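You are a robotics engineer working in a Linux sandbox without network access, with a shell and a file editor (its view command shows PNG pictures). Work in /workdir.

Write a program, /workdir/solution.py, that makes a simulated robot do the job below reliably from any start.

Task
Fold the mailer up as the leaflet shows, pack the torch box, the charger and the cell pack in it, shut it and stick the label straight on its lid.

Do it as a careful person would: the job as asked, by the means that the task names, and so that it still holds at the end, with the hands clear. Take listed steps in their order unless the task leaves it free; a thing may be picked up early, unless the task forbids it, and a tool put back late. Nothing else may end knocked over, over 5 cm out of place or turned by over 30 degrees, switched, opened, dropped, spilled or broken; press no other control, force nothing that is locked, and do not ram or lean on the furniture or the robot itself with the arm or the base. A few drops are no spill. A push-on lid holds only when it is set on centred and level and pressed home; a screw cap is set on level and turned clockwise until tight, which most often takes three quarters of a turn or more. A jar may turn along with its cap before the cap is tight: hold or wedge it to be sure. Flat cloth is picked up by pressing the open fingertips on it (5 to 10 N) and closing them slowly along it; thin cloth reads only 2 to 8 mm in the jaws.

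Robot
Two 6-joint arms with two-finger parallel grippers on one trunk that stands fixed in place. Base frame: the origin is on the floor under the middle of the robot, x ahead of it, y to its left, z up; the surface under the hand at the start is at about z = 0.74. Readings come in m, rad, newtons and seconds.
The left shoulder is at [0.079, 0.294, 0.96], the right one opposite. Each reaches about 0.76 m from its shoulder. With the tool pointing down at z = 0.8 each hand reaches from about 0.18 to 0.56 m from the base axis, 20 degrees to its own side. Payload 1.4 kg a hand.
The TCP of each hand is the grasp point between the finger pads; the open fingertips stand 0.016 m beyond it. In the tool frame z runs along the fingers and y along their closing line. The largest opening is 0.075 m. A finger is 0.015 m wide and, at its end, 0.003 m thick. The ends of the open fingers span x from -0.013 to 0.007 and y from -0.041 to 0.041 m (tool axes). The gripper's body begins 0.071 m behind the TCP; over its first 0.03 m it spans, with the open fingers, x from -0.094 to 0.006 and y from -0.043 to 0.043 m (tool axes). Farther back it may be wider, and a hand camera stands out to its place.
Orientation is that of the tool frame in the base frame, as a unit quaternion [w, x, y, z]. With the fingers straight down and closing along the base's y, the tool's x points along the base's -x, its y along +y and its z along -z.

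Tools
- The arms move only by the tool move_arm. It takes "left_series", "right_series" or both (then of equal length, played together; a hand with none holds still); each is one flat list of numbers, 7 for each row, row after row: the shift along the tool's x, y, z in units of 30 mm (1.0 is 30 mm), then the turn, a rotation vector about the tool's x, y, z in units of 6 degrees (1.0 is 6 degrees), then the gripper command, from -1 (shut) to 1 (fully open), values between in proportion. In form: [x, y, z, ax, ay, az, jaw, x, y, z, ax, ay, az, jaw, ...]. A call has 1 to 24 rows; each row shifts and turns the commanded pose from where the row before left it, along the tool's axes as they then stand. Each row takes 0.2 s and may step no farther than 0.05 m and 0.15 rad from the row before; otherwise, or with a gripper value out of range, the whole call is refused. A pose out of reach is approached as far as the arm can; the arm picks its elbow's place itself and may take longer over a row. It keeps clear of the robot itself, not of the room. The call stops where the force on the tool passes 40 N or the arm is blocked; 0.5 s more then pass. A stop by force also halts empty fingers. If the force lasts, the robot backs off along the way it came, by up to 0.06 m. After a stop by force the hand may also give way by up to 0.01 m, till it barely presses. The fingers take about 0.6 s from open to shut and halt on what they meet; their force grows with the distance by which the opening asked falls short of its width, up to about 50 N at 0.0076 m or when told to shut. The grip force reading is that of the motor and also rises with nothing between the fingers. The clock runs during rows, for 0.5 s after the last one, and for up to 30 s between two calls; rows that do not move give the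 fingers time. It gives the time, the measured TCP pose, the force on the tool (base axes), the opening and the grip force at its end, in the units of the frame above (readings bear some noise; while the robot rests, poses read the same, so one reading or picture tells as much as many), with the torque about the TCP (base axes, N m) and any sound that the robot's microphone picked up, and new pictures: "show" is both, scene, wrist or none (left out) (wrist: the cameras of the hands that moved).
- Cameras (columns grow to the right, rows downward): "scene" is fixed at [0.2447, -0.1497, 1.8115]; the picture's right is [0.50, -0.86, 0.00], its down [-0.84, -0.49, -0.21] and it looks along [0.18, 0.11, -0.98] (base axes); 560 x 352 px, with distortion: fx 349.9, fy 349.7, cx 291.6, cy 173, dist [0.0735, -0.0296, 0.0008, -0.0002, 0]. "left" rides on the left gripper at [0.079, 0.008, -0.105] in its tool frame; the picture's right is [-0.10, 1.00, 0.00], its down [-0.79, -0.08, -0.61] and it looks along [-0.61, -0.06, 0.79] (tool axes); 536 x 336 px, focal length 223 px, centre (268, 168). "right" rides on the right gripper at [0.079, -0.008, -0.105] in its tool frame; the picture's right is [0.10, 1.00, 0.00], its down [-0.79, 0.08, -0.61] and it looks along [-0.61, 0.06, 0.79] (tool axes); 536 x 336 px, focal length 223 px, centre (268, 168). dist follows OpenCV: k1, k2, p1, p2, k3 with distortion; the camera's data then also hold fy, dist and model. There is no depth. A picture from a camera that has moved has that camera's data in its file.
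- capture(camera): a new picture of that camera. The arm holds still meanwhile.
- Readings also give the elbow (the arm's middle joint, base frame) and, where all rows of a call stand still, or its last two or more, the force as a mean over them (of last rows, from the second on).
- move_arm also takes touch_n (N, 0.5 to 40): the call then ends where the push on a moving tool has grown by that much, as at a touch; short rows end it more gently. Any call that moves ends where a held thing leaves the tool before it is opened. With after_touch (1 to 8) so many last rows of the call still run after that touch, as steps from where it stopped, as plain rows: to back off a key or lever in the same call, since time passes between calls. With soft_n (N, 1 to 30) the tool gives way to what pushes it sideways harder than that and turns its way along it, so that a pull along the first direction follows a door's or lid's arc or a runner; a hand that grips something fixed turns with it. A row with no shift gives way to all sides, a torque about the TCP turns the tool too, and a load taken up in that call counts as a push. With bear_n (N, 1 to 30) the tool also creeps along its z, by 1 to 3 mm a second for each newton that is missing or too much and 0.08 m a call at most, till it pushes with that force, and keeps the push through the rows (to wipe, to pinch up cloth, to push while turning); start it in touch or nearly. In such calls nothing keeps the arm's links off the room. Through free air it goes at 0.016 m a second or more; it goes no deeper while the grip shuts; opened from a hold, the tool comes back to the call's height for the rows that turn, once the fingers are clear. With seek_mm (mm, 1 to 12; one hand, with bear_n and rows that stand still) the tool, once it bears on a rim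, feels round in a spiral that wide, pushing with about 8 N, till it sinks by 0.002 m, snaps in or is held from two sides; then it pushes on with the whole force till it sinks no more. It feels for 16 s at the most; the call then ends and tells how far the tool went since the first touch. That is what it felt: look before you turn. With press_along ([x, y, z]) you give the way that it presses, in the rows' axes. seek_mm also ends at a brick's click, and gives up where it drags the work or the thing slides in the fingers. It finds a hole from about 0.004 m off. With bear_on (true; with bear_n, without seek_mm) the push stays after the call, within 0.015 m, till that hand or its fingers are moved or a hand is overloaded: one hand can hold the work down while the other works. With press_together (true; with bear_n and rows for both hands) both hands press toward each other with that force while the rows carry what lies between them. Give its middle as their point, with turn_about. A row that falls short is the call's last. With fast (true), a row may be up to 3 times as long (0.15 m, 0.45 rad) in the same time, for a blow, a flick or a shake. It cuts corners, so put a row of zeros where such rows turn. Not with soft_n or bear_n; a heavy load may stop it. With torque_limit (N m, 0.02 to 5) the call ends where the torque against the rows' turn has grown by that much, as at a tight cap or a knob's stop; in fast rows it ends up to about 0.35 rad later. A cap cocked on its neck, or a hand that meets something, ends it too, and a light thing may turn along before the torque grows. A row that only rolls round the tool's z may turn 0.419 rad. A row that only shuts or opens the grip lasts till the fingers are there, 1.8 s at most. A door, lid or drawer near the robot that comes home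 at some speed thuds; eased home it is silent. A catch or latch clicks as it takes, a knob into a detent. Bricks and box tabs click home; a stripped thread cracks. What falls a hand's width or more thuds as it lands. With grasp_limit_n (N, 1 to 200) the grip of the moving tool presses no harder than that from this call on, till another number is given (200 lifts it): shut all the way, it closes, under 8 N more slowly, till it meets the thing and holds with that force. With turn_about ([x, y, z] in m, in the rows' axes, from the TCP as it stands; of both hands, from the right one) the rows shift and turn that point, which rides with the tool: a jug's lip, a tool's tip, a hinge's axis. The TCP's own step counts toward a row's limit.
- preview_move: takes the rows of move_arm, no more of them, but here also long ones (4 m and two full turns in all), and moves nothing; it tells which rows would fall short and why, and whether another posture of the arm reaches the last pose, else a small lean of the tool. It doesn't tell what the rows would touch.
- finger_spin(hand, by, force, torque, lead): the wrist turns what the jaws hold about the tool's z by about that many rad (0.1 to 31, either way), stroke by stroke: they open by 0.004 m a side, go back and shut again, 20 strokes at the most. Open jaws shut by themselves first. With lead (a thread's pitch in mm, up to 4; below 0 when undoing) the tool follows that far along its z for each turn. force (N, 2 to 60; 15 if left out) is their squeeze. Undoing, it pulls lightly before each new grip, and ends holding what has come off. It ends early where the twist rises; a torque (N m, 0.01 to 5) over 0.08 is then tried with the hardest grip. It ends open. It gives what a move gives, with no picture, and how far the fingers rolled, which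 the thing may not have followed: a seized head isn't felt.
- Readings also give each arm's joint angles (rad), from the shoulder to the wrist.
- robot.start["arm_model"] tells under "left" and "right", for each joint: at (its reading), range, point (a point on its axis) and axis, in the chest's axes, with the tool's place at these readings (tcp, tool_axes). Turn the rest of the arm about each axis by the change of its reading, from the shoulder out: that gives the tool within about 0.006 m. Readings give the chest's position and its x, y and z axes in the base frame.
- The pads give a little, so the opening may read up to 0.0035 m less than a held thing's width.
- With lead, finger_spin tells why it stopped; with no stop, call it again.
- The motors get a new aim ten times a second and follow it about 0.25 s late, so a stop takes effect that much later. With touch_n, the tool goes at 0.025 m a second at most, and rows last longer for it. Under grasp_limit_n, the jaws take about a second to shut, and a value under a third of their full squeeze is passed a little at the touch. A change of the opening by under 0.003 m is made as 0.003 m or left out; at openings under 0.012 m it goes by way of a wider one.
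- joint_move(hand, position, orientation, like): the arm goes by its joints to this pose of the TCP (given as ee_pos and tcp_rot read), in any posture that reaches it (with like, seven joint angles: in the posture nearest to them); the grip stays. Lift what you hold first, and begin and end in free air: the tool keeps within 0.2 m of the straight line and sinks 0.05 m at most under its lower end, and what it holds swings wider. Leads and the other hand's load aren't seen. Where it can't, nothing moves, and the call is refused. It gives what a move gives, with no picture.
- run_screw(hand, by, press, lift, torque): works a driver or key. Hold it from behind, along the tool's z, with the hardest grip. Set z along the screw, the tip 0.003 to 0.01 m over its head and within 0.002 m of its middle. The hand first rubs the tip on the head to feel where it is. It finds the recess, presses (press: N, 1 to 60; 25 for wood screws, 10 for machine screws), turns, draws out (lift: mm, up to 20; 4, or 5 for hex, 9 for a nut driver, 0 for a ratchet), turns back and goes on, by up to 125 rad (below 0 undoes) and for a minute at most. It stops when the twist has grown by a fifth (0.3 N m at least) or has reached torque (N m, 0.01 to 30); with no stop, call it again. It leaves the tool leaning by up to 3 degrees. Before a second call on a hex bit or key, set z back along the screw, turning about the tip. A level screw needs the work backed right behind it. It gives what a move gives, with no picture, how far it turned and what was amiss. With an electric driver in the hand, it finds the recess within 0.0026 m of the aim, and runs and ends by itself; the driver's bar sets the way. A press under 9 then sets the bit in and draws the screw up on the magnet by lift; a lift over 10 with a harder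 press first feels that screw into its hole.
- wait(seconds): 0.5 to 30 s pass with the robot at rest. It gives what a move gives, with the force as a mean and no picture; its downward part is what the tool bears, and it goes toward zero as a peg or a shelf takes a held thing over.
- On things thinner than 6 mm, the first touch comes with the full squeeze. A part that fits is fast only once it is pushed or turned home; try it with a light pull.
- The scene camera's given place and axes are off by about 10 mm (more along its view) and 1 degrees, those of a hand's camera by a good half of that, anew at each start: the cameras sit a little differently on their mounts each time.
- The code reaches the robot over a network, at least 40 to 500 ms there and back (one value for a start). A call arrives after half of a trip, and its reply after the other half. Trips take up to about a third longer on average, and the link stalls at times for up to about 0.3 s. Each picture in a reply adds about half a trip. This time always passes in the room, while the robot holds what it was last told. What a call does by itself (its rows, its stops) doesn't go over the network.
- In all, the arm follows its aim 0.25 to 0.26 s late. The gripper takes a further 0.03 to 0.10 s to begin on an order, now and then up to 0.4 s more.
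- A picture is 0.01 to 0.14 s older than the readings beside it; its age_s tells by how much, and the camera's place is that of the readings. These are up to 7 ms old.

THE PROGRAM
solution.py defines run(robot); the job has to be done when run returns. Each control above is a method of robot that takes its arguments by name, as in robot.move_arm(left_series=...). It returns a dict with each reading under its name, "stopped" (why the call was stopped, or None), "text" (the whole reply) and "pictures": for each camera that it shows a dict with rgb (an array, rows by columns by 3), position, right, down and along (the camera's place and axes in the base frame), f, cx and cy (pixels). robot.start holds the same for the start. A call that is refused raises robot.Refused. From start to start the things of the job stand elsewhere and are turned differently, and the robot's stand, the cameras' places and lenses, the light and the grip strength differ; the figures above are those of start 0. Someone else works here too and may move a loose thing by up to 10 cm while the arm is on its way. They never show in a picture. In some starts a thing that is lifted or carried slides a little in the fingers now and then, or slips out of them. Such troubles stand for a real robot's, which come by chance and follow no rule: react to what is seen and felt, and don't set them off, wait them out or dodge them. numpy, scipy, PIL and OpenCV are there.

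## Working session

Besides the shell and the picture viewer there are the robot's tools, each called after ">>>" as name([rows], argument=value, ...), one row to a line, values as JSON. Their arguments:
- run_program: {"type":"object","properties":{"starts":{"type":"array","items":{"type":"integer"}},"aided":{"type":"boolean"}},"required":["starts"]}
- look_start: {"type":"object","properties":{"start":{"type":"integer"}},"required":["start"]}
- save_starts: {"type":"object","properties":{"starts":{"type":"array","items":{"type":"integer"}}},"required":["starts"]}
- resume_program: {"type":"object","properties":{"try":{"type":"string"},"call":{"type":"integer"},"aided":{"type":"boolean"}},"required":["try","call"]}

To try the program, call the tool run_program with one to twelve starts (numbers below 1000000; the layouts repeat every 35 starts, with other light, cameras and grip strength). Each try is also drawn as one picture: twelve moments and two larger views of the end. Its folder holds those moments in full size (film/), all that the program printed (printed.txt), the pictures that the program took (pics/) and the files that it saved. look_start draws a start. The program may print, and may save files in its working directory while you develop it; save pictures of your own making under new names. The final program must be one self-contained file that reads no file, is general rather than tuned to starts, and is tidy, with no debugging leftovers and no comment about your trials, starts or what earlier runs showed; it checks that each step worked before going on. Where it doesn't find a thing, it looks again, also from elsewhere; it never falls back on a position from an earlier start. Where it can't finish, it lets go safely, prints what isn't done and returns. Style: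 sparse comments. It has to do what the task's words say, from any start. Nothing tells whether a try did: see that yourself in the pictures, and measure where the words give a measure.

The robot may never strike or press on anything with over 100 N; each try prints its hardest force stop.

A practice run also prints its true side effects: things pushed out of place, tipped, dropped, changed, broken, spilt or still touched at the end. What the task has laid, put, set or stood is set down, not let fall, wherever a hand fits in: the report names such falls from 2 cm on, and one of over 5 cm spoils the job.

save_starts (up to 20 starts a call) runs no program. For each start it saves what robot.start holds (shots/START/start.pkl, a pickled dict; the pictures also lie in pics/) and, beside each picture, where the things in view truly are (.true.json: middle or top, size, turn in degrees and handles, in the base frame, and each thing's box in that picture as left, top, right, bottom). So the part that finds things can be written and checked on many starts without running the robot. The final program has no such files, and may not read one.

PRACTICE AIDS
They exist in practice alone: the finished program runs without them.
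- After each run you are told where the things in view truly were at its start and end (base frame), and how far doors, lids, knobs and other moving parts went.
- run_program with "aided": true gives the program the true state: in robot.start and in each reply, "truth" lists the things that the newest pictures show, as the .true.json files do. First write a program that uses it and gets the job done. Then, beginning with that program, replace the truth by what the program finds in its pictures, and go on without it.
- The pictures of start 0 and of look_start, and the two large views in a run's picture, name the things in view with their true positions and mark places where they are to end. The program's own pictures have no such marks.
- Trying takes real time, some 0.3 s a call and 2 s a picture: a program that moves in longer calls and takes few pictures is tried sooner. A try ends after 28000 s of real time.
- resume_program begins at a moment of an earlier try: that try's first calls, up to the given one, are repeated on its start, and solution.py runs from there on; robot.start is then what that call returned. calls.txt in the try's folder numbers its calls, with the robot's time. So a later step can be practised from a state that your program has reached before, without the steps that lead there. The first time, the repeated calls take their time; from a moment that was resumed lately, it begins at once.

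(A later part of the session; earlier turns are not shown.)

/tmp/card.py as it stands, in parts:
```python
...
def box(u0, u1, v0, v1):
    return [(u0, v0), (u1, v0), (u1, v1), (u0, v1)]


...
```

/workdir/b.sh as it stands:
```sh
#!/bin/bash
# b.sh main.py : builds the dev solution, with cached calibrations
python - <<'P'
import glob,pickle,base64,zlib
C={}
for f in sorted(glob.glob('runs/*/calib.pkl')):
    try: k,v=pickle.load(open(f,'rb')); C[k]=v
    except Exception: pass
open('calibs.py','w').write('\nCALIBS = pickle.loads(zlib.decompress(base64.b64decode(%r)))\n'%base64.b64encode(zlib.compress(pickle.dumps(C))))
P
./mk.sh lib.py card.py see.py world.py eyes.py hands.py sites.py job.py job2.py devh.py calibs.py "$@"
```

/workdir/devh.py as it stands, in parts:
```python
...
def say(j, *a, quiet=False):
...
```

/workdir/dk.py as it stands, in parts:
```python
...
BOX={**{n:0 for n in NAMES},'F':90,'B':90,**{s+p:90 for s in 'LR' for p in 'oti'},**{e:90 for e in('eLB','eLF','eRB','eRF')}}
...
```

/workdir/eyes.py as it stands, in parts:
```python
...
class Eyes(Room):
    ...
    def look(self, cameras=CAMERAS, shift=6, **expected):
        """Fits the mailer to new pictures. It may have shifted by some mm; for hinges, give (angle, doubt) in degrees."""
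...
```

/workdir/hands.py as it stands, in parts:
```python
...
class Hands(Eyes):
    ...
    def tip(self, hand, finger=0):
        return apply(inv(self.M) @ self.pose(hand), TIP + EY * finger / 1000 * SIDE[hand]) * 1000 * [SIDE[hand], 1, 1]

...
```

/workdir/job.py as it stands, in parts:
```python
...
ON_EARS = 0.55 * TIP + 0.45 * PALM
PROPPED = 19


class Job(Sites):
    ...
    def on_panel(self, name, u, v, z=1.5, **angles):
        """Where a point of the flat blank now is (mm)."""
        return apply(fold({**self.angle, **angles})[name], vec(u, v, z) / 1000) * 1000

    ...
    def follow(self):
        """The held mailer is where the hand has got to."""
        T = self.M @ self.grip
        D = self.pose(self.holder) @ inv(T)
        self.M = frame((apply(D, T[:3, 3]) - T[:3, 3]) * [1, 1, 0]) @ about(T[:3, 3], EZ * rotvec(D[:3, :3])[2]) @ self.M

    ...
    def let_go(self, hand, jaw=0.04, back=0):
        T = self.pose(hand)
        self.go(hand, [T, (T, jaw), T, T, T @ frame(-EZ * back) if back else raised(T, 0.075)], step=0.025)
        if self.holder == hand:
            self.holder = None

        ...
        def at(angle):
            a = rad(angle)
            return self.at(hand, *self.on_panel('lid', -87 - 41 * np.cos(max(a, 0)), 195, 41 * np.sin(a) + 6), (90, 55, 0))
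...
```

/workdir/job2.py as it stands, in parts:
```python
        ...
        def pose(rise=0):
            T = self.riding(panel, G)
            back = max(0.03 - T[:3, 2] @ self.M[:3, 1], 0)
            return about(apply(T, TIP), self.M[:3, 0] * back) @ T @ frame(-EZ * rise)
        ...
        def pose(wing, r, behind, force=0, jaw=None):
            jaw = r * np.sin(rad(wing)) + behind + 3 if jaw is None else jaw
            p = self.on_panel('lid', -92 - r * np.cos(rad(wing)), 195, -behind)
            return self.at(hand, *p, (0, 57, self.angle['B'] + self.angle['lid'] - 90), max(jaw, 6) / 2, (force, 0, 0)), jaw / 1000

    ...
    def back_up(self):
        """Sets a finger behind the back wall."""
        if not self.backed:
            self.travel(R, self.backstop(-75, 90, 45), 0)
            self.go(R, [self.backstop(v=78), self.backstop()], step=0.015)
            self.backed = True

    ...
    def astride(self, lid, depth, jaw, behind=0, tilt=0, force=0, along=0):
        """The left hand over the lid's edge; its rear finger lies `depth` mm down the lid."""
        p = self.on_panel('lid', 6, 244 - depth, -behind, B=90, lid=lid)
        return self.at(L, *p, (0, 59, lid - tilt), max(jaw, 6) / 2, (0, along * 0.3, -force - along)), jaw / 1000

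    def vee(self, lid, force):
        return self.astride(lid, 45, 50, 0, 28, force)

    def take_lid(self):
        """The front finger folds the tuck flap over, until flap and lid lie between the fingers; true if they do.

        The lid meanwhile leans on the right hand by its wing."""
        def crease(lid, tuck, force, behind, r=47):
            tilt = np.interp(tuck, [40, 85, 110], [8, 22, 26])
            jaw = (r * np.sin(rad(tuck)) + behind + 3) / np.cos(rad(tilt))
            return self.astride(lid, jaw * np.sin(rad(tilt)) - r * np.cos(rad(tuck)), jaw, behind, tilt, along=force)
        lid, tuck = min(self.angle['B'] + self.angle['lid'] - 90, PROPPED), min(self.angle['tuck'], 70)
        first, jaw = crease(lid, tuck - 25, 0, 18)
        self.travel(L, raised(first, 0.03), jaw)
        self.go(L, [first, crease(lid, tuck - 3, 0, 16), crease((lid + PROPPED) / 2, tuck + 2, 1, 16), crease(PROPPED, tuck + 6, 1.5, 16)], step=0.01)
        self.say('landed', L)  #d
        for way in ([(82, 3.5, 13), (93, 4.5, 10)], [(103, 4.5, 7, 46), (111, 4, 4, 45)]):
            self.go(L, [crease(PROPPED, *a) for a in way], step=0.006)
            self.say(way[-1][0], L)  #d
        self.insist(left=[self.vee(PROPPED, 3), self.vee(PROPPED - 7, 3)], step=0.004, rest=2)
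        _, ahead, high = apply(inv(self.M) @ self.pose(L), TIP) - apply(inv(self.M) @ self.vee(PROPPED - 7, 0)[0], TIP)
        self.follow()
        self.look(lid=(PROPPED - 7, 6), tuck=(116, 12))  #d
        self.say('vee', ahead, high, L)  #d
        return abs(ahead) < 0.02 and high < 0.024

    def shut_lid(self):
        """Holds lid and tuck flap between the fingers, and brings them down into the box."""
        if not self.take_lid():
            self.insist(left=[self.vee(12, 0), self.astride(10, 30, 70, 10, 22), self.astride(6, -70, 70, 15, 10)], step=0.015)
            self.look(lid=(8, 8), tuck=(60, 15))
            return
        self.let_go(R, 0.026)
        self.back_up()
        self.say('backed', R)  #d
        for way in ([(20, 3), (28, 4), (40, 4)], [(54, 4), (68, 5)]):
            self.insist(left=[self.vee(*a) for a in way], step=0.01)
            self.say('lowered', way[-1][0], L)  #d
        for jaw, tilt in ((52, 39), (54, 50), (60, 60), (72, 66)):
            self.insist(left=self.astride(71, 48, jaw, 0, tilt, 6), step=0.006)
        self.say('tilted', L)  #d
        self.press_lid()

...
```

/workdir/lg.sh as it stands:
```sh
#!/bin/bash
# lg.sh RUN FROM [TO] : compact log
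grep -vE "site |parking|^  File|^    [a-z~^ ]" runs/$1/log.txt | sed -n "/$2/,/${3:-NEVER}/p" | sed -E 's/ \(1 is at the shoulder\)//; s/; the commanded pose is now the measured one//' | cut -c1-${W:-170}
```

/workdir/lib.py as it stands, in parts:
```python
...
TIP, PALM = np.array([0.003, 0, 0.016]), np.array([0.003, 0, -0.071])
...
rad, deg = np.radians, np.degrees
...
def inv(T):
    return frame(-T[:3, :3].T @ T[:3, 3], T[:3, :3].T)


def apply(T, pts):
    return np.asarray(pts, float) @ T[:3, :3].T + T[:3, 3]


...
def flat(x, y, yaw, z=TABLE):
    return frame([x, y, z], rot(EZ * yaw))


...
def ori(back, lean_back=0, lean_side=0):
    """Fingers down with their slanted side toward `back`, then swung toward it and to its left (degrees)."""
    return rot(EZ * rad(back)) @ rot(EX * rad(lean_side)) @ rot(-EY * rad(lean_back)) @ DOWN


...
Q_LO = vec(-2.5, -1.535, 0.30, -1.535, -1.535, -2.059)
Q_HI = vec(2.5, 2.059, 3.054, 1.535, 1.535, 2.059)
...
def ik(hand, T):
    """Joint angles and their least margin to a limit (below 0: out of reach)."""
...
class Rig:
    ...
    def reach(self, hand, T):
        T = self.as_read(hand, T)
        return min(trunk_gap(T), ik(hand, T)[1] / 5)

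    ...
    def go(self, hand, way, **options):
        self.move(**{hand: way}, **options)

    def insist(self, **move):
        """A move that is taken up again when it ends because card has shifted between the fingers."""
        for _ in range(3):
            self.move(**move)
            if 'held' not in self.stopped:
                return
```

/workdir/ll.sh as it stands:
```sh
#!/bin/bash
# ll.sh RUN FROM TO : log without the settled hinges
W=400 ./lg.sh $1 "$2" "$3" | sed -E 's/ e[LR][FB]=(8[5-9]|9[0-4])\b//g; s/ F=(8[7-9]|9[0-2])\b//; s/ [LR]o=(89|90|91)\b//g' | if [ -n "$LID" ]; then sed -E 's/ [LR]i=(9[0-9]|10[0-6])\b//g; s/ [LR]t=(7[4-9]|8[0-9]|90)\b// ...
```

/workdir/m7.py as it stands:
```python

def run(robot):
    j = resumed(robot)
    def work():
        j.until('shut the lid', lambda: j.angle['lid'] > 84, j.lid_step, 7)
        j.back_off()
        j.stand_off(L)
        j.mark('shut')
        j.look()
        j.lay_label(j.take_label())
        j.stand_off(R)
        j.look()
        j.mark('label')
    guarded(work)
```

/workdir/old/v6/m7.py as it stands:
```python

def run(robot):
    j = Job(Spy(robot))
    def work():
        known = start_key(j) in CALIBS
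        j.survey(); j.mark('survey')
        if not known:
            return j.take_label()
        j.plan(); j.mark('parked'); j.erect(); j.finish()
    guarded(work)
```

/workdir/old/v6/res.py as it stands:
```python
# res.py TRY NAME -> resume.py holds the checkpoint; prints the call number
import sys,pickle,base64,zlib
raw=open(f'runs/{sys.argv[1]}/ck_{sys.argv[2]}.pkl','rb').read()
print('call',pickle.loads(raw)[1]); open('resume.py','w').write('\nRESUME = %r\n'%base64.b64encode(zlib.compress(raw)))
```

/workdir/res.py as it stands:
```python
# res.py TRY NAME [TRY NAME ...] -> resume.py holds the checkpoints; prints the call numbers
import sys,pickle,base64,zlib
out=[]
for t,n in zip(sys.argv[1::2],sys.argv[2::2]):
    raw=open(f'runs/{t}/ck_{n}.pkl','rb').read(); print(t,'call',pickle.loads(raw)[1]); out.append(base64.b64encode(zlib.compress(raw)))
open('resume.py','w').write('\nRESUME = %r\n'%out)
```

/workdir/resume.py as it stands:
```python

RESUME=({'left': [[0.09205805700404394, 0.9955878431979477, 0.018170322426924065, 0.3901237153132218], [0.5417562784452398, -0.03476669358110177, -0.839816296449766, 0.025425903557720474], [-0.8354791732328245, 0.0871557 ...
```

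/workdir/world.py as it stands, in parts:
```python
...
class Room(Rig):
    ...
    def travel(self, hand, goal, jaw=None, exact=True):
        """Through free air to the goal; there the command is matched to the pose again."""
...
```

```bash
cd /workdir && mkdir -p old/v9 && cp lib.py card.py see.py world.py eyes.py hands.py sites.py job.py job2.py devh.py old/v9/ && python - <<'E'
s=open('job2.py').read()
a=s.index("    def take_lid(self):"); b=s.index("    def shut_lid(self):")
s=s[:a]+'''    def take_lid(self):
        """Folds the tuck flap over until flap and lid lie between the fingers; true if they do.

        The rear finger first pushes the lid forward till its wing leans on the right hand."""
        _, v, z = self.on_panel('tuck', 0, 282, 0, tuck=min(self.angle['tuck'], 70))
        front = lambda v, z: self.at(L, 6, v, z, (0, 59, -24), -29)
        self.travel(L, front(v, z + 35), 0.058)
        self.go(L, [front(v, z + 8), front(v - 8, 187)], step=0.008)
        self.say('landed', L)  #d
        self.go(L, self.astride(23, 19, 57, 0, 44, 1), step=0.008, rest=1)
        _, v, z = self.tip(L, 28.5)
        lid = np.clip(deg(np.arctan2(63 - v, z - 62)), 12, 24)
        self.say('propped', lid, L)  #d
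        for way in ([(26, 55, 38, 2.5), (34, 52, 33, 4)], [(41, 50, 29, 5), (46, 50, 28, 5)]):
            self.insist(left=[self.astride(lid + 1, depth, jaw, 0, tilt, along=force) for depth, jaw, tilt, force in way], step=0.006)
            self.say(way[-1][0], L)  #d
        self.insist(left=self.vee(lid - 7, 3), step=0.005, rest=2)
        _, ahead, high = apply(inv(self.M) @ self.pose(L), TIP) - apply(inv(self.M) @ self.vee(lid - 7, 0)[0], TIP)
        self.follow()
        self.look(lid=(lid - 7, 6), tuck=(116, 12))  #d
        self.say('vee', ahead, high, L)  #d
        return abs(ahead) < 0.02 and high < 0.024

'''+s[b:]
open('job2.py','w').write(s)
s=open('job.py').read().replace("PROPPED = 19\n","")
open('job.py','w').write(s)
E
cat dk.py | head -40; python lidp.py 2>&1 | tail -40
```

```text
exec(open('dry3.py').read().split("if __name__=='__main__'")[0])
k=setup(1); j=Dry(Fake(k.robot.start)); j.robot.j=j
BOX={**{n:0 for n in NAMES},'F':90,'B':90,**{s+p:90 for s in 'LR' for p in 'oti'},**{e:90 for e in('eLB','eLF','eRB','eRF')}}
def clear(h,T,jaw,angles,skip=(),first=0):
    g=card_gap(body(h,T,jaw)[first:],j.M,{**j.angle,**angles}).min(0)
    g=[(round(v*1000),n) for v,n in zip(g,NAMES) if n not in skip]
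    return min(g)
{'hold_side': 42, 'bend_wing': 59, 'pinch_wing': 104, 'let_go': 42, 'bend_tuck': 25, 'shut_lid': 40} 434
yaw -100
0.37  -22  -22  -22  -35  -61  -87 -111
0.39  -23  -31  -59  -87 -113 -137 -156
0.41  -45  -36  -61  -88 -113 -135 -154
0.43  -68  -59  -63  -88 -112 -134 -152
0.45  -90  -82  -76  -89 -112 -132 -150
yaw -90
0.37   -7   -7   -7   -7   -7  -18  -52
0.39   13   13   13   13    0  -35  -69
0.41    9   17   21   10  -24  -61 -102
0.43  -13  -12  -14  -43  -72  -99 -123
0.45  -35  -28  -25  -44  -71  -97 -120
yaw -80
0.37  -11  -11  -11  -11  -11  -13  -15
0.39    9    9    9    9    5   -1  -12
0.41    1   29   29   24   12  -12  -28
0.43  -20   11   13    5  -12  -26  -49
0.45  -74  -35  -31  -21  -28  -47  -71
58 ('shut_lid', 'l', '(6, 57, 229, (-0, 59, -24))')
12 ('bend_tuck', 'r', '(-98, -38, 32, (89, 45, 1))')
11 ('bend_wing', 'r', '(-149, 60, 189, (-0, 30, 2))')
7 ('let_go', 'l', '(-95, -27, 40, (90, 47, 0))')
4 ('bend_tuck', 'l', '(-19, 103, 179, (5, 50, 82))')
4 ('shut_lid', 'r', '(-45, 68, 35, (90, 4, -38))')
3 ('pinch_wing', 'r', '(-152, 59, 135, (-0, 57, 0))')
2 ('let_go', 'l', '(-95, -27, 90, (90, 47, 0))')
```

```bash
cd /workdir && cat > /tmp/a.py <<'E'
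exec(open('dk.py').read())
j.things={'leaflet':flat(1,0,0)}; j.angle=dict(BOX)
sites=[(.39,-.04,-83),(.42,.01,-90),(.43,.02,-89),(.424,.046,-88),(.41,.1,-85),(.41,.14,-80),(.43,.06,-90)]
for z in (240,225,187):
  for turn in [(0,59,-24),(0,64,-24),(0,68,-24),(0,54,-24),(0,59,-18),(10,59,-24),(-10,59,-24),(10,59,-18),(-10,59,-30),(15,59,-12),(-15,62,-36)]:
    row=[]
    for x,y,yaw in sites:
        j.M=flat(x,y,rad(yaw)); T=j.at(L,6,30,z,turn,-29); q,m=ik(L,T); k=np.argmin(np.minimum(q-Q_LO,Q_HI-q))
        row.append('%4.0f/%d'%(j.reach(L,T)*1000,k))
    R_=ori(*turn)
    print(z,turn,*row,' y-axis',np.round(R_[:,1],2),'z',np.round(R_[:,2],2))
E
python /tmp/a.py
```

```text
240 (0, 59, -24)   73/4    9/3    4/3   16/3   25/3   29/3  -43/3  y-axis [ 0.    0.91 -0.41] z [ 0.86 -0.21 -0.47]
240 (0, 64, -24)  100/4   32/4   26/3   37/3   51/3   51/3   16/3  y-axis [ 0.    0.91 -0.41] z [ 0.9  -0.18 -0.4 ]
240 (0, 68, -24)   94/4   52/4   46/4   55/4   63/4   63/4   31/3  y-axis [ 0.    0.91 -0.41] z [ 0.93 -0.15 -0.34]
240 (0, 54, -24)   46/3  -22/3  -25/3  -36/3    0/3    9/3  -53/3  y-axis [ 0.    0.91 -0.41] z [ 0.81 -0.24 -0.54]
240 (0, 59, -18)   85/4   27/3   21/3   34/3   56/3   57/3   16/3  y-axis [ 0.    0.95 -0.31] z [ 0.86 -0.16 -0.49]
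240 (10, 59, -24)  119/4   63/4   58/4   70/4   95/4   94/4   52/3  y-axis [-0.16  0.9  -0.41] z [ 0.88 -0.06 -0.47]
240 (-10, 59, -24)   20/3  -59/3  -62/3  -74/3  -97/3  -67/3  -91/3  y-axis [ 0.16  0.9  -0.41] z [ 0.81 -0.36 -0.47]
240 (10, 59, -18)  127/4   77/4   72/4   84/4  103/4  102/4   68/4  y-axis [-0.17  0.94 -0.31] z [ 0.87 -0.01 -0.49]
240 (-10, 59, -30)    5/3  -76/3  -79/3  -91/3 -113/3 -120/3 -108/3  y-axis [ 0.15  0.85 -0.5 ] z [ 0.8  -0.4  -0.45]
240 (15, 59, -12)  153/4  112/4  107/4  121/4  121/4  118/4  107/4  y-axis [-0.25  0.94 -0.21] z [ 0.86  0.12 -0.5 ]
240 (-15, 62, -36)  -34/3 -115/3 -118/3 -129/3 -148/3 -153/3 -144/3  y-axis [ 0.21  0.78 -0.59] z [ 0.78 -0.5  -0.38]
225 (0, 59, -24)   80/4   16/3   11/3   23/3   37/3   41/3  -11/3  y-axis [ 0.    0.91 -0.41] z [ 0.86 -0.21 -0.47]
225 (0, 64, -24)  100/4   39/4   33/4   43/4   63/3   62/3   22/3  y-axis [ 0.    0.91 -0.41] z [ 0.9  -0.18 -0.4 ]
225 (0, 68, -24)   94/4   59/4   52/4   62/4   63/4   63/4   38/3  y-axis [ 0.    0.91 -0.41] z [ 0.93 -0.15 -0.34]
225 (0, 54, -24)   54/4  -17/3  -19/3   -5/3   14/3   21/3  -48/3  y-axis [ 0.    0.91 -0.41] z [ 0.81 -0.24 -0.54]
225 (0, 59, -18)   93/4   34/3   29/3   41/3   67/3   69/3   24/3  y-axis [ 0.    0.95 -0.31] z [ 0.86 -0.16 -0.49]
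225 (10, 59, -24)  127/4   70/4   65/4   77/4   95/4   94/4   59/4  y-axis [-0.16  0.9  -0.41] z [ 0.88 -0.06 -0.47]
225 (-10, 59, -24)   27/3  -54/3  -57/3  -69/3  -81/3  -50/3  -86/3  y-axis [ 0.16  0.9  -0.41] z [ 0.81 -0.36 -0.47]
225 (10, 59, -18)  135/4   84/4   79/4   92/4  103/4  102/4   76/4  y-axis [-0.17  0.94 -0.31] z [ 0.87 -0.01 -0.49]
225 (-10, 59, -30)   12/3  -71/3  -74/3  -86/3 -107/3  -99/3 -103/3  y-axis [ 0.15  0.85 -0.5 ] z [ 0.8  -0.4  -0.45]
225 (15, 59, -12)  162/4  120/4  116/4  129/4  121/4  118/4  116/4  y-axis [-0.25  0.94 -0.21] z [ 0.86  0.12 -0.5 ]
225 (-15, 62, -36)  -28/3 -110/3 -113/3 -124/3 -142/3 -148/3 -139/3  y-axis [ 0.21  0.78 -0.59] z [ 0.78 -0.5  -0.38]
187 (0, 59, -24)   97/4   32/3   26/3   39/3   66/3   68/3   21/3  y-axis [ 0.    0.91 -0.41] z [ 0.86 -0.21 -0.47]
187 (0, 64, -24)  100/4   54/4   47/4   59/4   75/4   75/4   37/3  y-axis [ 0.    0.91 -0.41] z [ 0.9  -0.18 -0.4 ]
187 (0, 68, -24)   94/4   68/4   66/4   65/4   63/4   63/4   52/4  y-axis [ 0.    0.91 -0.41] z [ 0.93 -0.15 -0.34]
187 (0, 54, -24)   71/4   13/3    7/3   21/3   44/3   50/3   -7/3  y-axis [ 0.    0.91 -0.41] z [ 0.81 -0.24 -0.54]
187 (0, 59, -18)  110/4   51/4   45/4   58/4   85/3   95/4   40/3  y-axis [ 0.    0.95 -0.31] z [ 0.86 -0.16 -0.49]
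187 (10, 59, -24)  131/4   87/4   81/4   94/4   95/4   94/4   76/4  y-axis [-0.16  0.9  -0.41] z [ 0.88 -0.06 -0.47]
187 (-10, 59, -24)   43/4  -40/3  -43/3  -55/3  -31/3  -18/3  -73/3  y-axis [ 0.16  0.9  -0.41] z [ 0.81 -0.36 -0.47]
187 (10, 59, -18)  144/4  102/4   97/4  109/4  103/4  102/4   93/4  y-axis [-0.17  0.94 -0.31] z [ 0.87 -0.01 -0.49]
187 (-10, 59, -30)   26/3  -58/3  -61/3  -72/3  -94/3  -54/3  -90/3  y-axis [ 0.15  0.85 -0.5 ] z [ 0.8  -0.4  -0.45]
187 (15, 59, -12)  172/4  134/4  133/4  129/4  121/4  118/4  121/4  y-axis [-0.25  0.94 -0.21] z [ 0.86  0.12 -0.5 ]
187 (-15, 62, -36)  -15/3  -98/3 -101/3 -111/3 -129/3 -134/3 -126/3  y-axis [ 0.21  0.78 -0.59] z [ 0.78 -0.5  -0.38]
```

```bash
cd /workdir && sed -i 's/front = lambda v, z: self.at(L, 6, v, z, (0, 59, -24), -29)/front = lambda v, z: self.at(L, 8, v, z, (8, 60, -24), -29)/; s/self.travel(L, front(v, z + 35), 0.058)/self.travel(L, front(v, z + 28), 0.058)/' job2.py && python lidp.py 2>&1 | tail -30; python res.py 105_start10 packed 106_start10 tuck; cat m7.py | head -3; ./b.sh resume.py m7.py
```

```text
{'hold_side': 42, 'bend_wing': 59, 'pinch_wing': 104, 'let_go': 42, 'bend_tuck': 25, 'shut_lid': 40} 433
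yaw -100
0.37  -22  -22  -22  -22  -22  -39  -62
0.39   -2   -2   -2   -2  -11  -38  -70
0.41    7   15   18    7  -26  -63 -102
0.43  -16  -13  -14  -44  -73 -101 -125
0.45  -38  -33  -43  -51  -89 -108 -123
yaw -90
0.37   -7   -7   -7   -7   -7   -8  -35
0.39   13   13   13   13   13   -3  -30
0.41   33   33   33   31   25    1  -25
0.43   29   40   48   42   35    3  -33
0.45    9   20   27   26   18  -15  -84
yaw -80
0.37  -11  -11  -11  -11  -11  -13  -15
0.39    9    9    9    9    5   -1  -12
0.41    1   29   29   24   12  -12  -25
0.43  -20   11   13    5  -12  -25  -44
0.45  -74  -35  -31  -21  -28  -45  -64
20 ('bend_tuck', 'r', '(-98, -38, 32, (89, 45, 1))')
17 ('shut_lid', 'l', '(4, 56, 222, (8, 60, -24))')
17 ('bend_wing', 'r', '(-149, 60, 189, (-0, 30, 2))')
10 ('pinch_wing', 'l', '(-146, 49, 135, (-0, 57, 0))')
7 ('let_go', 'l', '(-95, -27, 40, (90, 47, 0))')
5 ('pinch_wing', 'l', '(-146, 59, 135, (-0, 57, 0))')
4 ('bend_tuck', 'l', '(-19, 103, 179, (5, 50, 82))')
3 ('pinch_wing', 'r', '(-152, 59, 135, (-0, 57, 0))')
2 ('bend_tuck', 'l', '(-47, 60, 248, (0, 47, 2))')
2 ('bend_wing', 'l', '(-151, 60, 194, (-0, 30, 2))')
2 ('let_go', 'l', '(-95, -27, 90, (90, 47, 0))')
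105_start10 call 357
106_start10 call 429

def run(robot):
    j = resumed(robot)
built
```

```bash
cd /workdir && python res.py 105_start10 packed; ./b.sh resume.py m7.py
```

```text
105_start10 call 357
built
```

>>> resume_program(try="105_start10", call=357, aided=true)

```text
start 10: the program ran to its end; ended at 901 s after 146 calls; force stops 0; side effects: none; picture: runs/107_start10/film.png
truly, at the start (base frame, m): mailer middle [0.285, 0.095, 0.741], turned -91.0 degrees; torch box middle [0.4, 0.493, 0.753], turned 12.0 degrees; mailer inside top [0.289, 0.095, 0.743], turned -91.0 degrees; charger middle [0.52, 0.38, 0.751], turned -40.0 degrees; cell pack middle [0.265, -0.315, 0.752], turned 119.0 degrees; label middle [0.544, -0.272, 0.815], turned -62.0 degrees; mailer right wall top middle [0.282, -0.07, 0.741], turned to 0.0 degrees (shut 90.0, open 0.0); mailer right inner wall middle [0.282, -0.104, 0.741], turned to 0.0 degrees (shut 90.0, open 0.0); mailer right outer wall middle [0.283, -0.035, 0.741], turned to 0.0 degrees (shut 90.0, open 0.0); mailer right back ear middle [0.375, -0.029, 0.741], turned to 0.0 degrees (shut 90.0, open 0.0); mailer right front ear middle [0.191, -0.025, 0.741], turned to -0.0 degrees (shut 90.0, open 0.0); mailer right lid wing middle [0.469, -0.019, 0.741], turned to 0.0 degrees (shut 90.0, open 0.0); mailer back wall middle [0.379, 0.093, 0.741], turned to -0.0 degrees (shut 90.0, open 0.0); mailer left outer wall middle [0.288, 0.225, 0.741], turned to 0.0 degrees (shut 90.0, open 0.0); mailer left wall top middle [0.289, 0.26, 0.741], turned to 0.0 degrees (shut 90.0, open 0.0); mailer left front ear middle [0.196, 0.219, 0.741], turned to -0.0 degrees (shut 90.0, open 0.0)
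truly, at the end (base frame, m): mailer middle [0.266, -0.035, 0.741], turned -58.0 degrees; torch box middle [0.255, 0.022, 0.756], turned -68.0 degrees; mailer inside top [0.27, -0.033, 0.743], turned -58.0 degrees; charger middle [0.281, -0.021, 0.754], turned -58.0 degrees; cell pack middle [0.298, -0.06, 0.755], turned -58.0 degrees; label middle [0.544, -0.272, 0.815], turned -62.0 degrees; mailer lid middle [0.315, -0.005, 0.864], turned to 2.6 degrees (shut 90.0, open 0.0); mailer tuck flap middle [0.294, -0.018, 0.942], turned to 45.5 degrees (shut 90.0, open 0.0); mailer right lid wing middle [0.34, -0.09, 0.864], turned to 94.6 degrees (shut 90.0, open 0.0); mailer back wall middle [0.318, -0.003, 0.773], turned to 90.8 degrees (shut 90.0, open 0.0); mailer left lid wing middle [0.25, 0.055, 0.864], turned to 93.6 degrees (shut 90.0, open 0.0); mailer right wall top middle [0.316, -0.116, 0.805], turned to 81.9 degrees (shut 90.0, open 0.0); mailer left wall top middle [0.216, 0.046, 0.805], turned to 80.6 degrees (shut 90.0, open 0.0); mailer right outer wall middle [0.318, -0.119, 0.773], turned to 89.6 degrees (shut 90.0, open 0.0); mailer left inner wall middle [0.218, 0.042, 0.775], turned to 98.7 degrees (shut 90.0, open 0.0); mailer front wall middle [0.214, -0.068, 0.773], turned to 89.4 degrees (shut 90.0, open 0.0)
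truly, parts that move: mailer right wall top turns from 90 (shut) to 0 (open) degrees: 0 at the start, 0 to 82 on the way, 81.9 at the end; mailer right inner wall turns from 90 (shut) to 0 (open) degrees: 0 at the start, 0 to 98.5 on the way, 97.4 at the end; mailer right outer wall turns from 90 (shut) to 0 (open) degrees: 0 at the start, 0 to 90.2 on the way, 89.6 at the end; mailer right back ear turns from 90 (shut) to 0 (open) degrees: 0 at the start, 0 to 89.6 on the way, 89.6 at the end; mailer right front ear turns from 90 (shut) to 0 (open) degrees: -0 at the start, -0 to 89.8 on the way, 89.5 at the end; mailer right lid wing turns from 90 (shut) to 0 (open) degrees: 0 at the start, 0 to 172 on the way, 94.6 at the end; mailer back wall turns from 90 (shut) to 0 (open) degrees: -0 at the start, -0 to 91.1 on the way, 90.8 at the end; mailer left outer wall turns from 90 (shut) to 0 (open) degrees: 0 at the start, 0 to 90.3 on the way, 89.6 at the end
ENDED Stuck('could not take hold of a side wall')
```

```bash
cd /workdir; LID=1 C=170 ./ll.sh 107_start10 "== tuck" NEVER | tail -70;  LID=1 C=170 ./ll.sh 107_start10 "#3" "== tuck" | tail -12
```

```text
== tuck #430 t=780 real=359 cpu=10
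#433 landed l tip 6 67 178 F 0 7 2 w58.2 | lid=7 tuck=62 wL=94 wR=95 (420 10 -92)
#434 propped 16.53 l tip 6 8 168 F 0 3 2 w58.4 | lid=16 tuck=77 wL=94 wR=95 (420 10 -92)
#435 34 l tip 6 15 164 F -2 1 8 w51.7 | lid=14 tuck=85 wL=94 wR=95 (420 10 -92)
#436 46 l tip 6 14 165 F -6 2 14 w49.2 | = (420 9 -92)
   look #440 q0.78/100 dM -1 -1 -0.4 tuck+29
   OVERRIDE tuck
#440 vee -0.0145 0.01622 l tip 8 17 163 F -2 -4 7 w49.5 | lid=14 tuck=85 wL=94 wR=95 (420 9 -92)
#443 backed r tip 47 69 35 F 2 -6 1 w0.0 | lid=6 tuck=44 wL=94 wR=95 (375 -10 -89)
#444 lowered 40 l tip -6 -16 95 F 0 2 -1 w48.8 | lid=9 tuck=45 wL=94 wR=95 (321 -12 -71)
#445 lowered 68 l tip -8 -33 54 F -2 3 3 w48.5 | lid=15 tuck=46 wL=94 wR=95 (269 -26 -54)
#449 tilted l tip -11 -64 55 F 0 -5 1 w72.2 | lid=2 tuck=46 wL=94 wR=95 (267 -34 -58)
#450 pressed l tip -37 -94 6 F 0 2 6 w72.2 | lid=4 tuck=46 wL=94 wR=95 (266 -34 -58)
   look #454 q0.03/5 dM 43 154 -34.4 lid+85 tuck+47 wR-5
   OVERRIDE lid tuck M
#454 shut | lid=3 tuck=46 wL=94 wR=95 (266 -35 -58)
   ! #457 right hand : row 14 (row 14: the arm would meet the robot's body; short by 0.009 m and 0.0 rad)
   ! #458 right hand : row 1 (row 1: the arm would meet the robot's body; short by 0.012 m and 0.0 rad)
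   ! #459 right hand : row 1 (row 1: the arm would meet the robot's body; short by 0.009 m and 0.0 rad)
   look #463 q0.79/167 dM 0 1 -0.3 wR-5
   ! #464 right hand : row 1 (row 1: the arm would meet the robot's body; short by 0.018 m and 0.0 rad)
   ! #465 right hand : row 1 (row 1: the arm would meet the robot's body; short by 0.018 m and 0.0 rad)
   ! #466 right hand : row 1 (row 1: the arm would meet the robot's body; short by 0.018 m and 0.0 rad)
#467 hold r tip 90 -31 100 F -0 0 1 w0.0 | lid=3 tuck=46 wL=94 wR=95 (266 -35 -58)
   look #471 q0.87/168 dM 1 1 -0.1 wR-5
   ! #473 right hand : row 8 (row 8: the arm would meet the robot's body; short by 0.009 m and 0.0 rad)
   ! #474 right hand : row 1 (row 1: the arm would meet the robot's body; short by 0.012 m and 0.0 rad)
   ! #475 right hand : row 1 (row 1: the arm would meet the robot's body; short by 0.009 m and 0.0 rad)
   look #478 q0.79/162 dM 1 1 -0.1 wR-5
   ! #479 right hand : row 1 (row 1: the arm would meet the robot's body; short by 0.018 m and 0.0 rad)
   ! #480 right hand : row 1 (row 1: the arm would meet the robot's body; short by 0.018 m and 0.0 rad)
   ! #481 right hand : row 1 (row 1: the arm would meet the robot's body; short by 0.018 m and 0.0 rad)
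#482 hold r tip 90 -30 101 F 0 -0 0 w0.5 | = (266 -35 -58)
   look #486 q0.85/164 dM 0 0 -0.2 wR-5
   ! #488 right hand : row 9 (row 9: the arm would meet the robot's body; short by 0.01 m and 0.0 rad)
   ! #489 right hand : row 1 (row 1: the arm would meet the robot's body; short by 0.012 m and 0.0 rad)
   ! #490 right hand : row 1 (row 1: the arm would meet the robot's body; short by 0.004 m and 0.0 rad)
   ! #491 right hand : row 1 (row 1: the arm would meet the robot's body; short by 0.005 m and 0.0 rad)
   look #495 q0.81/165 dM 1 1 -0.3 wR-5
   ! #496 right hand : row 1 (row 1: the arm would meet the robot's body; short by 0.018 m and 0.0 rad)
   ! #497 right hand : row 1 (row 1: the arm would meet the robot's body; short by 0.018 m and 0.0 rad)
   ! #498 right hand : row 1 (row 1: the arm would meet the robot's body; short by 0.018 m and 0.0 rad)
#499 hold r tip 91 -32 100 F -0 -1 -0 w0.0 | = (266 -35 -58)
   look #503 q0.87/167 dM 1 1 -0.2 wR-5
Traceback (most recent call last):
<run_path>.Stuck: could not take hold of a side wall

#410 70 l tip -99 54 136 F -1 2 -0 w47.1 | wL=77 wR=95 (417 11 -91)
#411 115 l tip -63 44 138 F -4 5 -0 w48.3 | wL=118 wR=95 (419 12 -92)
#412 135 l tip -58 50 139 F -1 -2 -1 w35.9 | wL=134 wR=95 (419 12 -92)
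#413 175 l tip -56 61 138 F -0 -1 0 w6.7 | wL=172 wR=95 (419 11 -91)
   look #417 q0.85/208 dM 0 -2 -0.7
#417 wing | wL=94 wR=95 (419 11 -91)
   look #422 q0.81/187 dM 0 -2 -0.6
#424 grip l tip -11 65 213 F 1 1 1 w2.3 | tuck=2 wL=94 wR=95 (419 11 -91)
#425 turned 5 l tip -12 104 172 F -1 -2 2 w2.3 | B=84 lid=-24 tuck=113 wL=94 wR=95 (422 9 -93)
   look #430 q0.83/173 dM 0 -2 -0.2
#430 tuck | tuck=57 wL=94 wR=95 (421 10 -92)
== tuck #430 t=780 real=359 cpu=10
```

View /workdir/runs/107_start10/film.png

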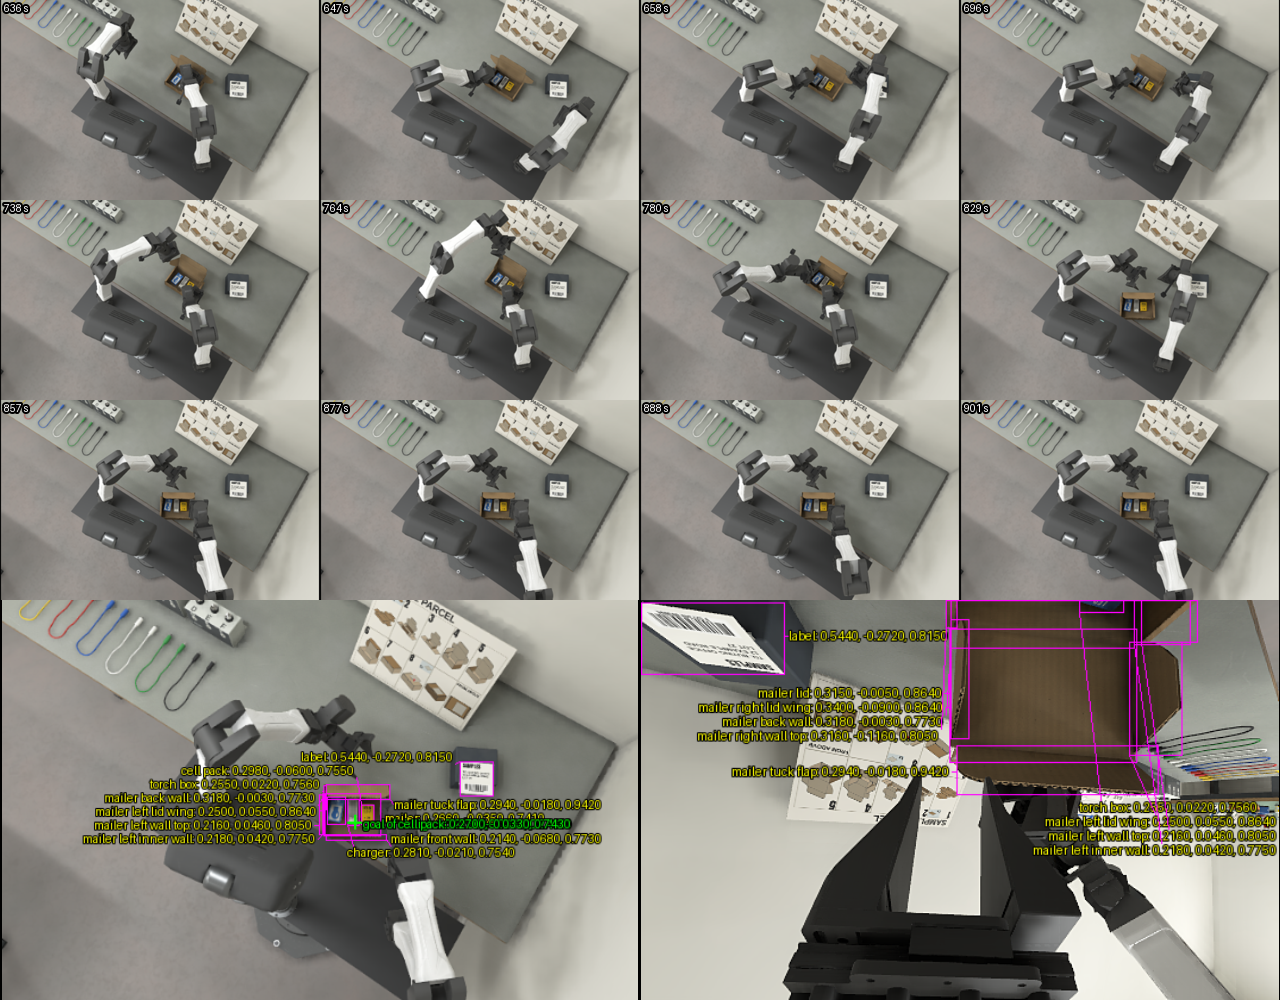

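```bash
cd /workdir && ls runs/107_start10 runs/107_start10/pics | head -30; sed -n 428,440p runs/107_start10/calls.txt | cut -c1-400; sed -n 72,84p runs/107_start10/calls.txt | cut -c1-300; cat pe.py | head -50
```

```text
runs/107_start10:
calls.txt
ck_tuck.pkl
film
film.png
log.txt
looks.pkl
pics
printed.txt
solution.py

runs/107_start10/pics:
407_scene.json
407_scene.png
410_scene.json
410_scene.png
411_left.json
411_left.png
412_right.json
412_right.png
417_scene.json
417_scene.png
418_left.json
418_left.png
419_right.json
419_right.png
425_scene.json
425_scene.png
426_left.json
426_left.png
428 780.5 s capture
429 781.0 s capture
430 781.5 s capture
431 788.0 s move_arm
432 789.1 s move_arm
433 791.4 s move_arm
434 794.0 s move_arm
435 796.2 s move_arm
436 797.8 s move_arm
437 799.8 s move_arm
438 800.1 s capture
439 800.5 s capture
440 800.9 s capture
72 129.2 s move_arm
73 130.4 s move_arm
74 130.7 s capture
75 131.0 s capture
76 131.5 s capture
77 133.4 s move_arm
78 135.4 s move_arm
79 138.2 s move_arm
80 139.4 s move_arm
81 141.4 s move_arm
82 143.6 s move_arm
83 144.8 s move_arm
84 146.3 s move_arm
# perception harness: loads the recorded looks with their truth
exec(open('dev.py').read())
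SHORT=eval(open('devh.py').read().split('SHORT=')[1].split('\n')[0])
def gauge_of(run):
    for n in ('survey','parked','back'):
        if os.path.exists(f'runs/{run}/ck_{n}.pkl'): return pickle.load(open(f'runs/{run}/ck_{n}.pkl','rb'))[2]['gauge']
def truth_of(r,g):
    t=r['truth']; m=t.get('mailer'); angle={v:t['mailer '+k]['now'] for k,v in SHORT.items() if 'mailer '+k in t}
    if not m: return None,angle
    angle['floor']=m['tilt']
    return g@flat(*m['centre'][:2],rad(m['yaw']))@frame(-EY*.0615*(1-np.cos(rad(m['tilt'])))),angle
def cases(run,kinds=('look',),want=lambda r:True):
    g=gauge_of(run)
    for r in records(f'runs/{run}/looks.pkl'):
        if r['kind'] not in kinds: continue
        r['tM'],r['ta']=truth_of(r,g); r['g']=g; r['run']=run
        if not want(r): continue
        r['cams']=[s[0] for s in r['shots']]
        r['shots']=[Shot({**s[1],'rgb':cv2.imdecode(s[1]['rgb'],1)},*s[2:]) for s in r['shots']]
        yield r
def runs(*pre): return sorted(os.path.basename(os.path.dirname(f)) for p in pre for f in glob.glob(f'runs/{p}*/looks.pkl'))
```

```bash
cd /workdir && python - <<'E'
s=open('job2.py').read()
a=s.index("    def take_lid(self):"); b=s.index("        for way in ([(20, 3), (28, 4), (40, 4)]")
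s=s[:a]+'''    def take_lid(self):
        """Folds the tuck flap over until flap and lid lie between the fingers; true if they do."""
        _, v, z = self.on_panel('tuck', 0, 282, 0, tuck=min(self.angle['tuck'], 70))
        front = lambda v, z: self.at(L, 8, v, z, (8, 60, -24), -29)
        self.travel(L, front(v, z + 28), 0.058)
        self.go(L, [front(v, z + 8), front(min(v - 3, 14), 192)], step=0.008)
        self.say('landed', L)  #d
        self.go(L, self.astride(17, 17, 56, 0, 40, 1), step=0.008, rest=1)
        self.say('behind', L)  #d
        for way in ([(25, 54, 37, 2.5), (33, 52, 33, 4)], [(40, 50, 30, 4.5)]):
            self.insist(left=[self.astride(16, depth, jaw, 0, tilt, along=force) for depth, jaw, tilt, force in way], step=0.006)
            self.say(way[-1][0], L)  #d
        for force in (3, 4.5, 6, 7.5):
            self.insist(left=self.vee(14, force), step=0.005, rest=1)
            _, ahead, high = apply(inv(self.M) @ self.pose(L), TIP) - apply(inv(self.M) @ self.vee(14, 0)[0], TIP)
            self.say('vee', ahead, high, L)  #d
            if high < 0.006:
                break
        self.look(lid=(14, 6), tuck=(116, 12))  #d
        return abs(ahead) < 0.02 and high < 0.014

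    def shut_lid(self):
        """Holds lid and tuck flap between the fingers, and brings them down into the box."""
        self.let_go(R, 0.026)
        self.back_up()
        self.say('backed', R)  #d
        if not self.take_lid():
            self.insist(left=[self.vee(12, 0), self.astride(10, 30, 70, 10, 22), self.astride(6, -70, 70, 15, 10)], step=0.015)
            self.look(shift=12, lid=(8, 8), tuck=(60, 15))
            return
'''+s[b:]
open('job2.py','w').write(s)
E
python lidp.py 2>&1 | head -8;  python res.py 107_start10 tuck; ./b.sh resume.py m7.py
```

```text
{'hold_side': 42, 'bend_wing': 59, 'pinch_wing': 104, 'let_go': 42, 'bend_tuck': 25, 'shut_lid': 61} 426
yaw -100
0.37  -22  -22  -22  -22  -22  -39  -62
0.39   -2   -2   -2   -2  -11  -38  -70
0.41    7   15   18    7  -26  -63 -102
0.43  -16  -13  -14  -44  -73 -101 -125
0.45  -38  -33  -43  -51  -89 -108 -123
yaw -90
107_start10 call 430
built
```

```bash
cd /workdir && python res.py 105_start10 packed; ./b.sh resume.py m7.py
```

```text
105_start10 call 357
built
```

>>> resume_program(try="105_start10", call=357, aided=true)

```text
start 10: the program ran to its end; ended at 957 s after 156 calls; force stops 0; side effects: none; picture: runs/108_start10/film.png
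truly, at the start (base frame, m): mailer middle [0.285, 0.095, 0.741], turned -91.0 degrees; torch box middle [0.4, 0.493, 0.753], turned 12.0 degrees; mailer inside top [0.289, 0.095, 0.743], turned -91.0 degrees; charger middle [0.52, 0.38, 0.751], turned -40.0 degrees; cell pack middle [0.265, -0.315, 0.752], turned 119.0 degrees; label middle [0.544, -0.272, 0.815], turned -62.0 degrees; mailer right wall top middle [0.282, -0.07, 0.741], turned to 0.0 degrees (shut 90.0, open 0.0); mailer right inner wall middle [0.282, -0.104, 0.741], turned to 0.0 degrees (shut 90.0, open 0.0); mailer right outer wall middle [0.283, -0.035, 0.741], turned to 0.0 degrees (shut 90.0, open 0.0); mailer right back ear middle [0.375, -0.029, 0.741], turned to 0.0 degrees (shut 90.0, open 0.0); mailer right front ear middle [0.191, -0.025, 0.741], turned to -0.0 degrees (shut 90.0, open 0.0); mailer right lid wing middle [0.469, -0.019, 0.741], turned to 0.0 degrees (shut 90.0, open 0.0); mailer back wall middle [0.379, 0.093, 0.741], turned to -0.0 degrees (shut 90.0, open 0.0); mailer left outer wall middle [0.288, 0.225, 0.741], turned to 0.0 degrees (shut 90.0, open 0.0); mailer left wall top middle [0.289, 0.26, 0.741], turned to 0.0 degrees (shut 90.0, open 0.0); mailer left front ear middle [0.196, 0.219, 0.741], turned to -0.0 degrees (shut 90.0, open 0.0)
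truly, at the end (base frame, m): mailer middle [0.406, 0.037, 0.741], turned -90.0 degrees; label middle [0.555, -0.27, 0.816], turned -64.0 degrees; mailer left wall top middle [0.406, 0.133, 0.805], turned to 80.6 degrees (shut 90.0, open 0.0); mailer left outer wall middle [0.406, 0.136, 0.773], turned to 89.6 degrees (shut 90.0, open 0.0); mailer left inner wall middle [0.406, 0.129, 0.775], turned to 98.6 degrees (shut 90.0, open 0.0); mailer left lid wing middle [0.406, 0.123, 0.779], turned to 93.5 degrees (shut 90.0, open 0.0); label feeder middle [0.575, -0.256, 0.777], turned -62.0 degrees; mailer right wall top middle [0.407, -0.058, 0.805], turned to 81.5 degrees (shut 90.0, open 0.0); black plug middle [0.436, 0.617, 0.746], turned -90.0 degrees; black lead middle [0.324, 0.645, 0.743]; mailer right outer wall middle [0.407, -0.061, 0.773], turned to 89.6 degrees (shut 90.0, open 0.0); mailer lid middle [0.407, 0.037, 0.802], turned to 91.1 degrees (shut 90.0, open 0.0); mailer right inner wall middle [0.407, -0.054, 0.774], turned to 97.7 degrees (shut 90.0, open 0.0); mailer front wall middle [0.344, 0.037, 0.773], turned to 89.3 degrees (shut 90.0, open 0.0); mailer back wall middle [0.467, 0.038, 0.773], turned to 91.1 degrees (shut 90.0, open 0.0); black plug middle [0.436, 0.673, 0.746], turned -90.0 degrees
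truly, parts that move: mailer right wall top turns from 90 (shut) to 0 (open) degrees: 0 at the start, 0 to 81.7 on the way, 81.5 at the end; mailer right inner wall turns from 90 (shut) to 0 (open) degrees: 0 at the start, 0 to 98.7 on the way, 97.7 at the end; mailer right outer wall turns from 90 (shut) to 0 (open) degrees: 0 at the start, 0 to 89.7 on the way, 89.6 at the end; mailer right back ear turns from 90 (shut) to 0 (open) degrees: 0 at the start, 0 to 89.6 on the way, 89.6 at the end; mailer right front ear turns from 90 (shut) to 0 (open) degrees: -0 at the start, -0 to 89.6 on the way, 89.5 at the end; mailer right lid wing turns from 90 (shut) to 0 (open) degrees: 0 at the start, 0 to 172 on the way, 94.9 at the end; mailer back wall turns from 90 (shut) to 0 (open) degrees: -0 at the start, -0 to 91.2 on the way, 91.1 at the end; mailer left outer wall turns from 90 (shut) to 0 (open) degrees: 0 at the start, 0 to 90.3 on the way, 89.6 at the end
```

```bash
cd /workdir; LID=1 C=200 ./ll.sh 108_start10 "== tuck" NEVER | tail -70
```

```text
== tuck #430 t=782 real=474 cpu=11
#434 backed r tip 48 72 34 F 2 -4 1 w0.0 | lid=-5 tuck=57 wL=94 wR=95 (415 22 -90)
#436 landed l tip 3 45 181 F -0 4 2 w58.4 | lid=7 tuck=64 wL=94 wR=95 (415 22 -90)
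#437 behind l tip 4 14 176 F -1 -3 1 w55.4 | lid=10 tuck=75 wL=94 wR=95 (415 22 -90)
#438 33 l tip 3 17 149 F -2 -3 4 w51.5 | lid=13 tuck=109 wL=94 wR=95 (414 22 -90)
#439 40 l tip 1 17 140 F 0 2 4 w51.7 | lid=13 tuck=120 wL=94 wR=95 (414 22 -90)
#440 vee -0.007093 -0.003439 l tip 2 18 140 F -2 -0 4 w49.0 | lid=13 tuck=123 wL=94 wR=95 (414 22 -90)
   look #443 q0.56/64 dM 6 1 -0.1 tuck-7
   OVERRIDE M
#444 lowered 40 l tip 8 -10 120 F 2 0 6 w49.0 | lid=36 tuck=120 wL=94 wR=95 (413 30 -88)
#445 lowered 68 l tip 5 -34 72 F -1 1 7 w48.3 | lid=73 tuck=113 wL=94 wR=95 (414 33 -89)
#449 tilted l tip -8 -57 66 F 0 -2 2 w72.0 | lid=89 tuck=91 wL=94 wR=95 (406 37 -90)
#450 pressed l tip 0 -54 57 F 0 -1 16 w72.0 | lid=91 tuck=88 wL=94 wR=95 (406 37 -90)
   look #454 q0.77/134 dM 3 1 0.7 wR-5
#454 shut | lid=91 tuck=88 wR=95 (406 37 -90)
#456 shut | = (406 37 -90)
== shut #456 t=837 real=606 cpu=14
   look #459 q0.85/216 dM -0 1 0.6 wR-5
#459 found feeder (561 -255 -60) off -3 -1 2 | lid=91 wL=94 wR=95 (406 37 -90)
#459 label (-1, -10) 35 88 0.0308 | = (406 37 -90)
#463 hover feeder (567 -256 -62) off 0 4 -0 | lid=91 wL=94 (406 37 -90)
#466 under [-30 -24.2 1.37] [-30 -24.1 1.98] label in tool [29.4 -10.4 38.1] on box (309 138 28) tilt 0 z [0.814, 0.816] feeder [0.575, -0.256, 0.777] | = (406 37 -90)
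#471 gripped 0.0005 label in tool [27.2 -14.5 46.4] on box (309 140 28) tilt 0 z [0.814, 0.834] feeder [0.575, -0.256, 0.777] | = (406 37 -90)
#472 peel 60 3 0.00196 2 | = (406 37 -90)
#473 peel 60 6 0.005183 7 | = (406 37 -90)
#474 peel 72 3 0.009974 0 | = (406 37 -90)
#475 peel 72 6 0.01141 0 | = (406 37 -90)
   ! #476 stopped in row 5 (right hand): the held thing left the tool
#479 label in tool [10.4 7.69 96.4] on box (307 149 26) tilt 0 z [0.815, 0.816] feeder [0.575, -0.256, 0.777] | = (406 37 -90)
   look #486 q0.78/167
#492 label in tool [290 -30.5 244] on box (307 149 26) tilt 0 z [0.815, 0.816] feeder [0.575, -0.256, 0.777] | lid=91 tuck=88 wL=94 
#493 label in tool [291 -66.3 233] on box (307 149 26) tilt 0 z [0.815, 0.816] feeder [0.575, -0.256, 0.777] | = 
#499 ROUTE r 0.002017 tip -13 -60 124 F -0 1 -1 w14.0 | = 
#501 label in tool [-245 92 135] on box (307 149 26) tilt 0 z [0.815, 0.816] feeder [0.575, -0.256, 0.777] | = 
#513 label in tool [-245 91.6 134] on box (307 149 26) tilt 0 z [0.815, 0.816] feeder [0.575, -0.256, 0.777] | lid=91 wL=94 (406 37 -90)
   look #513 q0.89/242 dM -0 0 0.4
#513 label | = (406 37 -90)
== label #513 t=956 real=808 cpu=22
```

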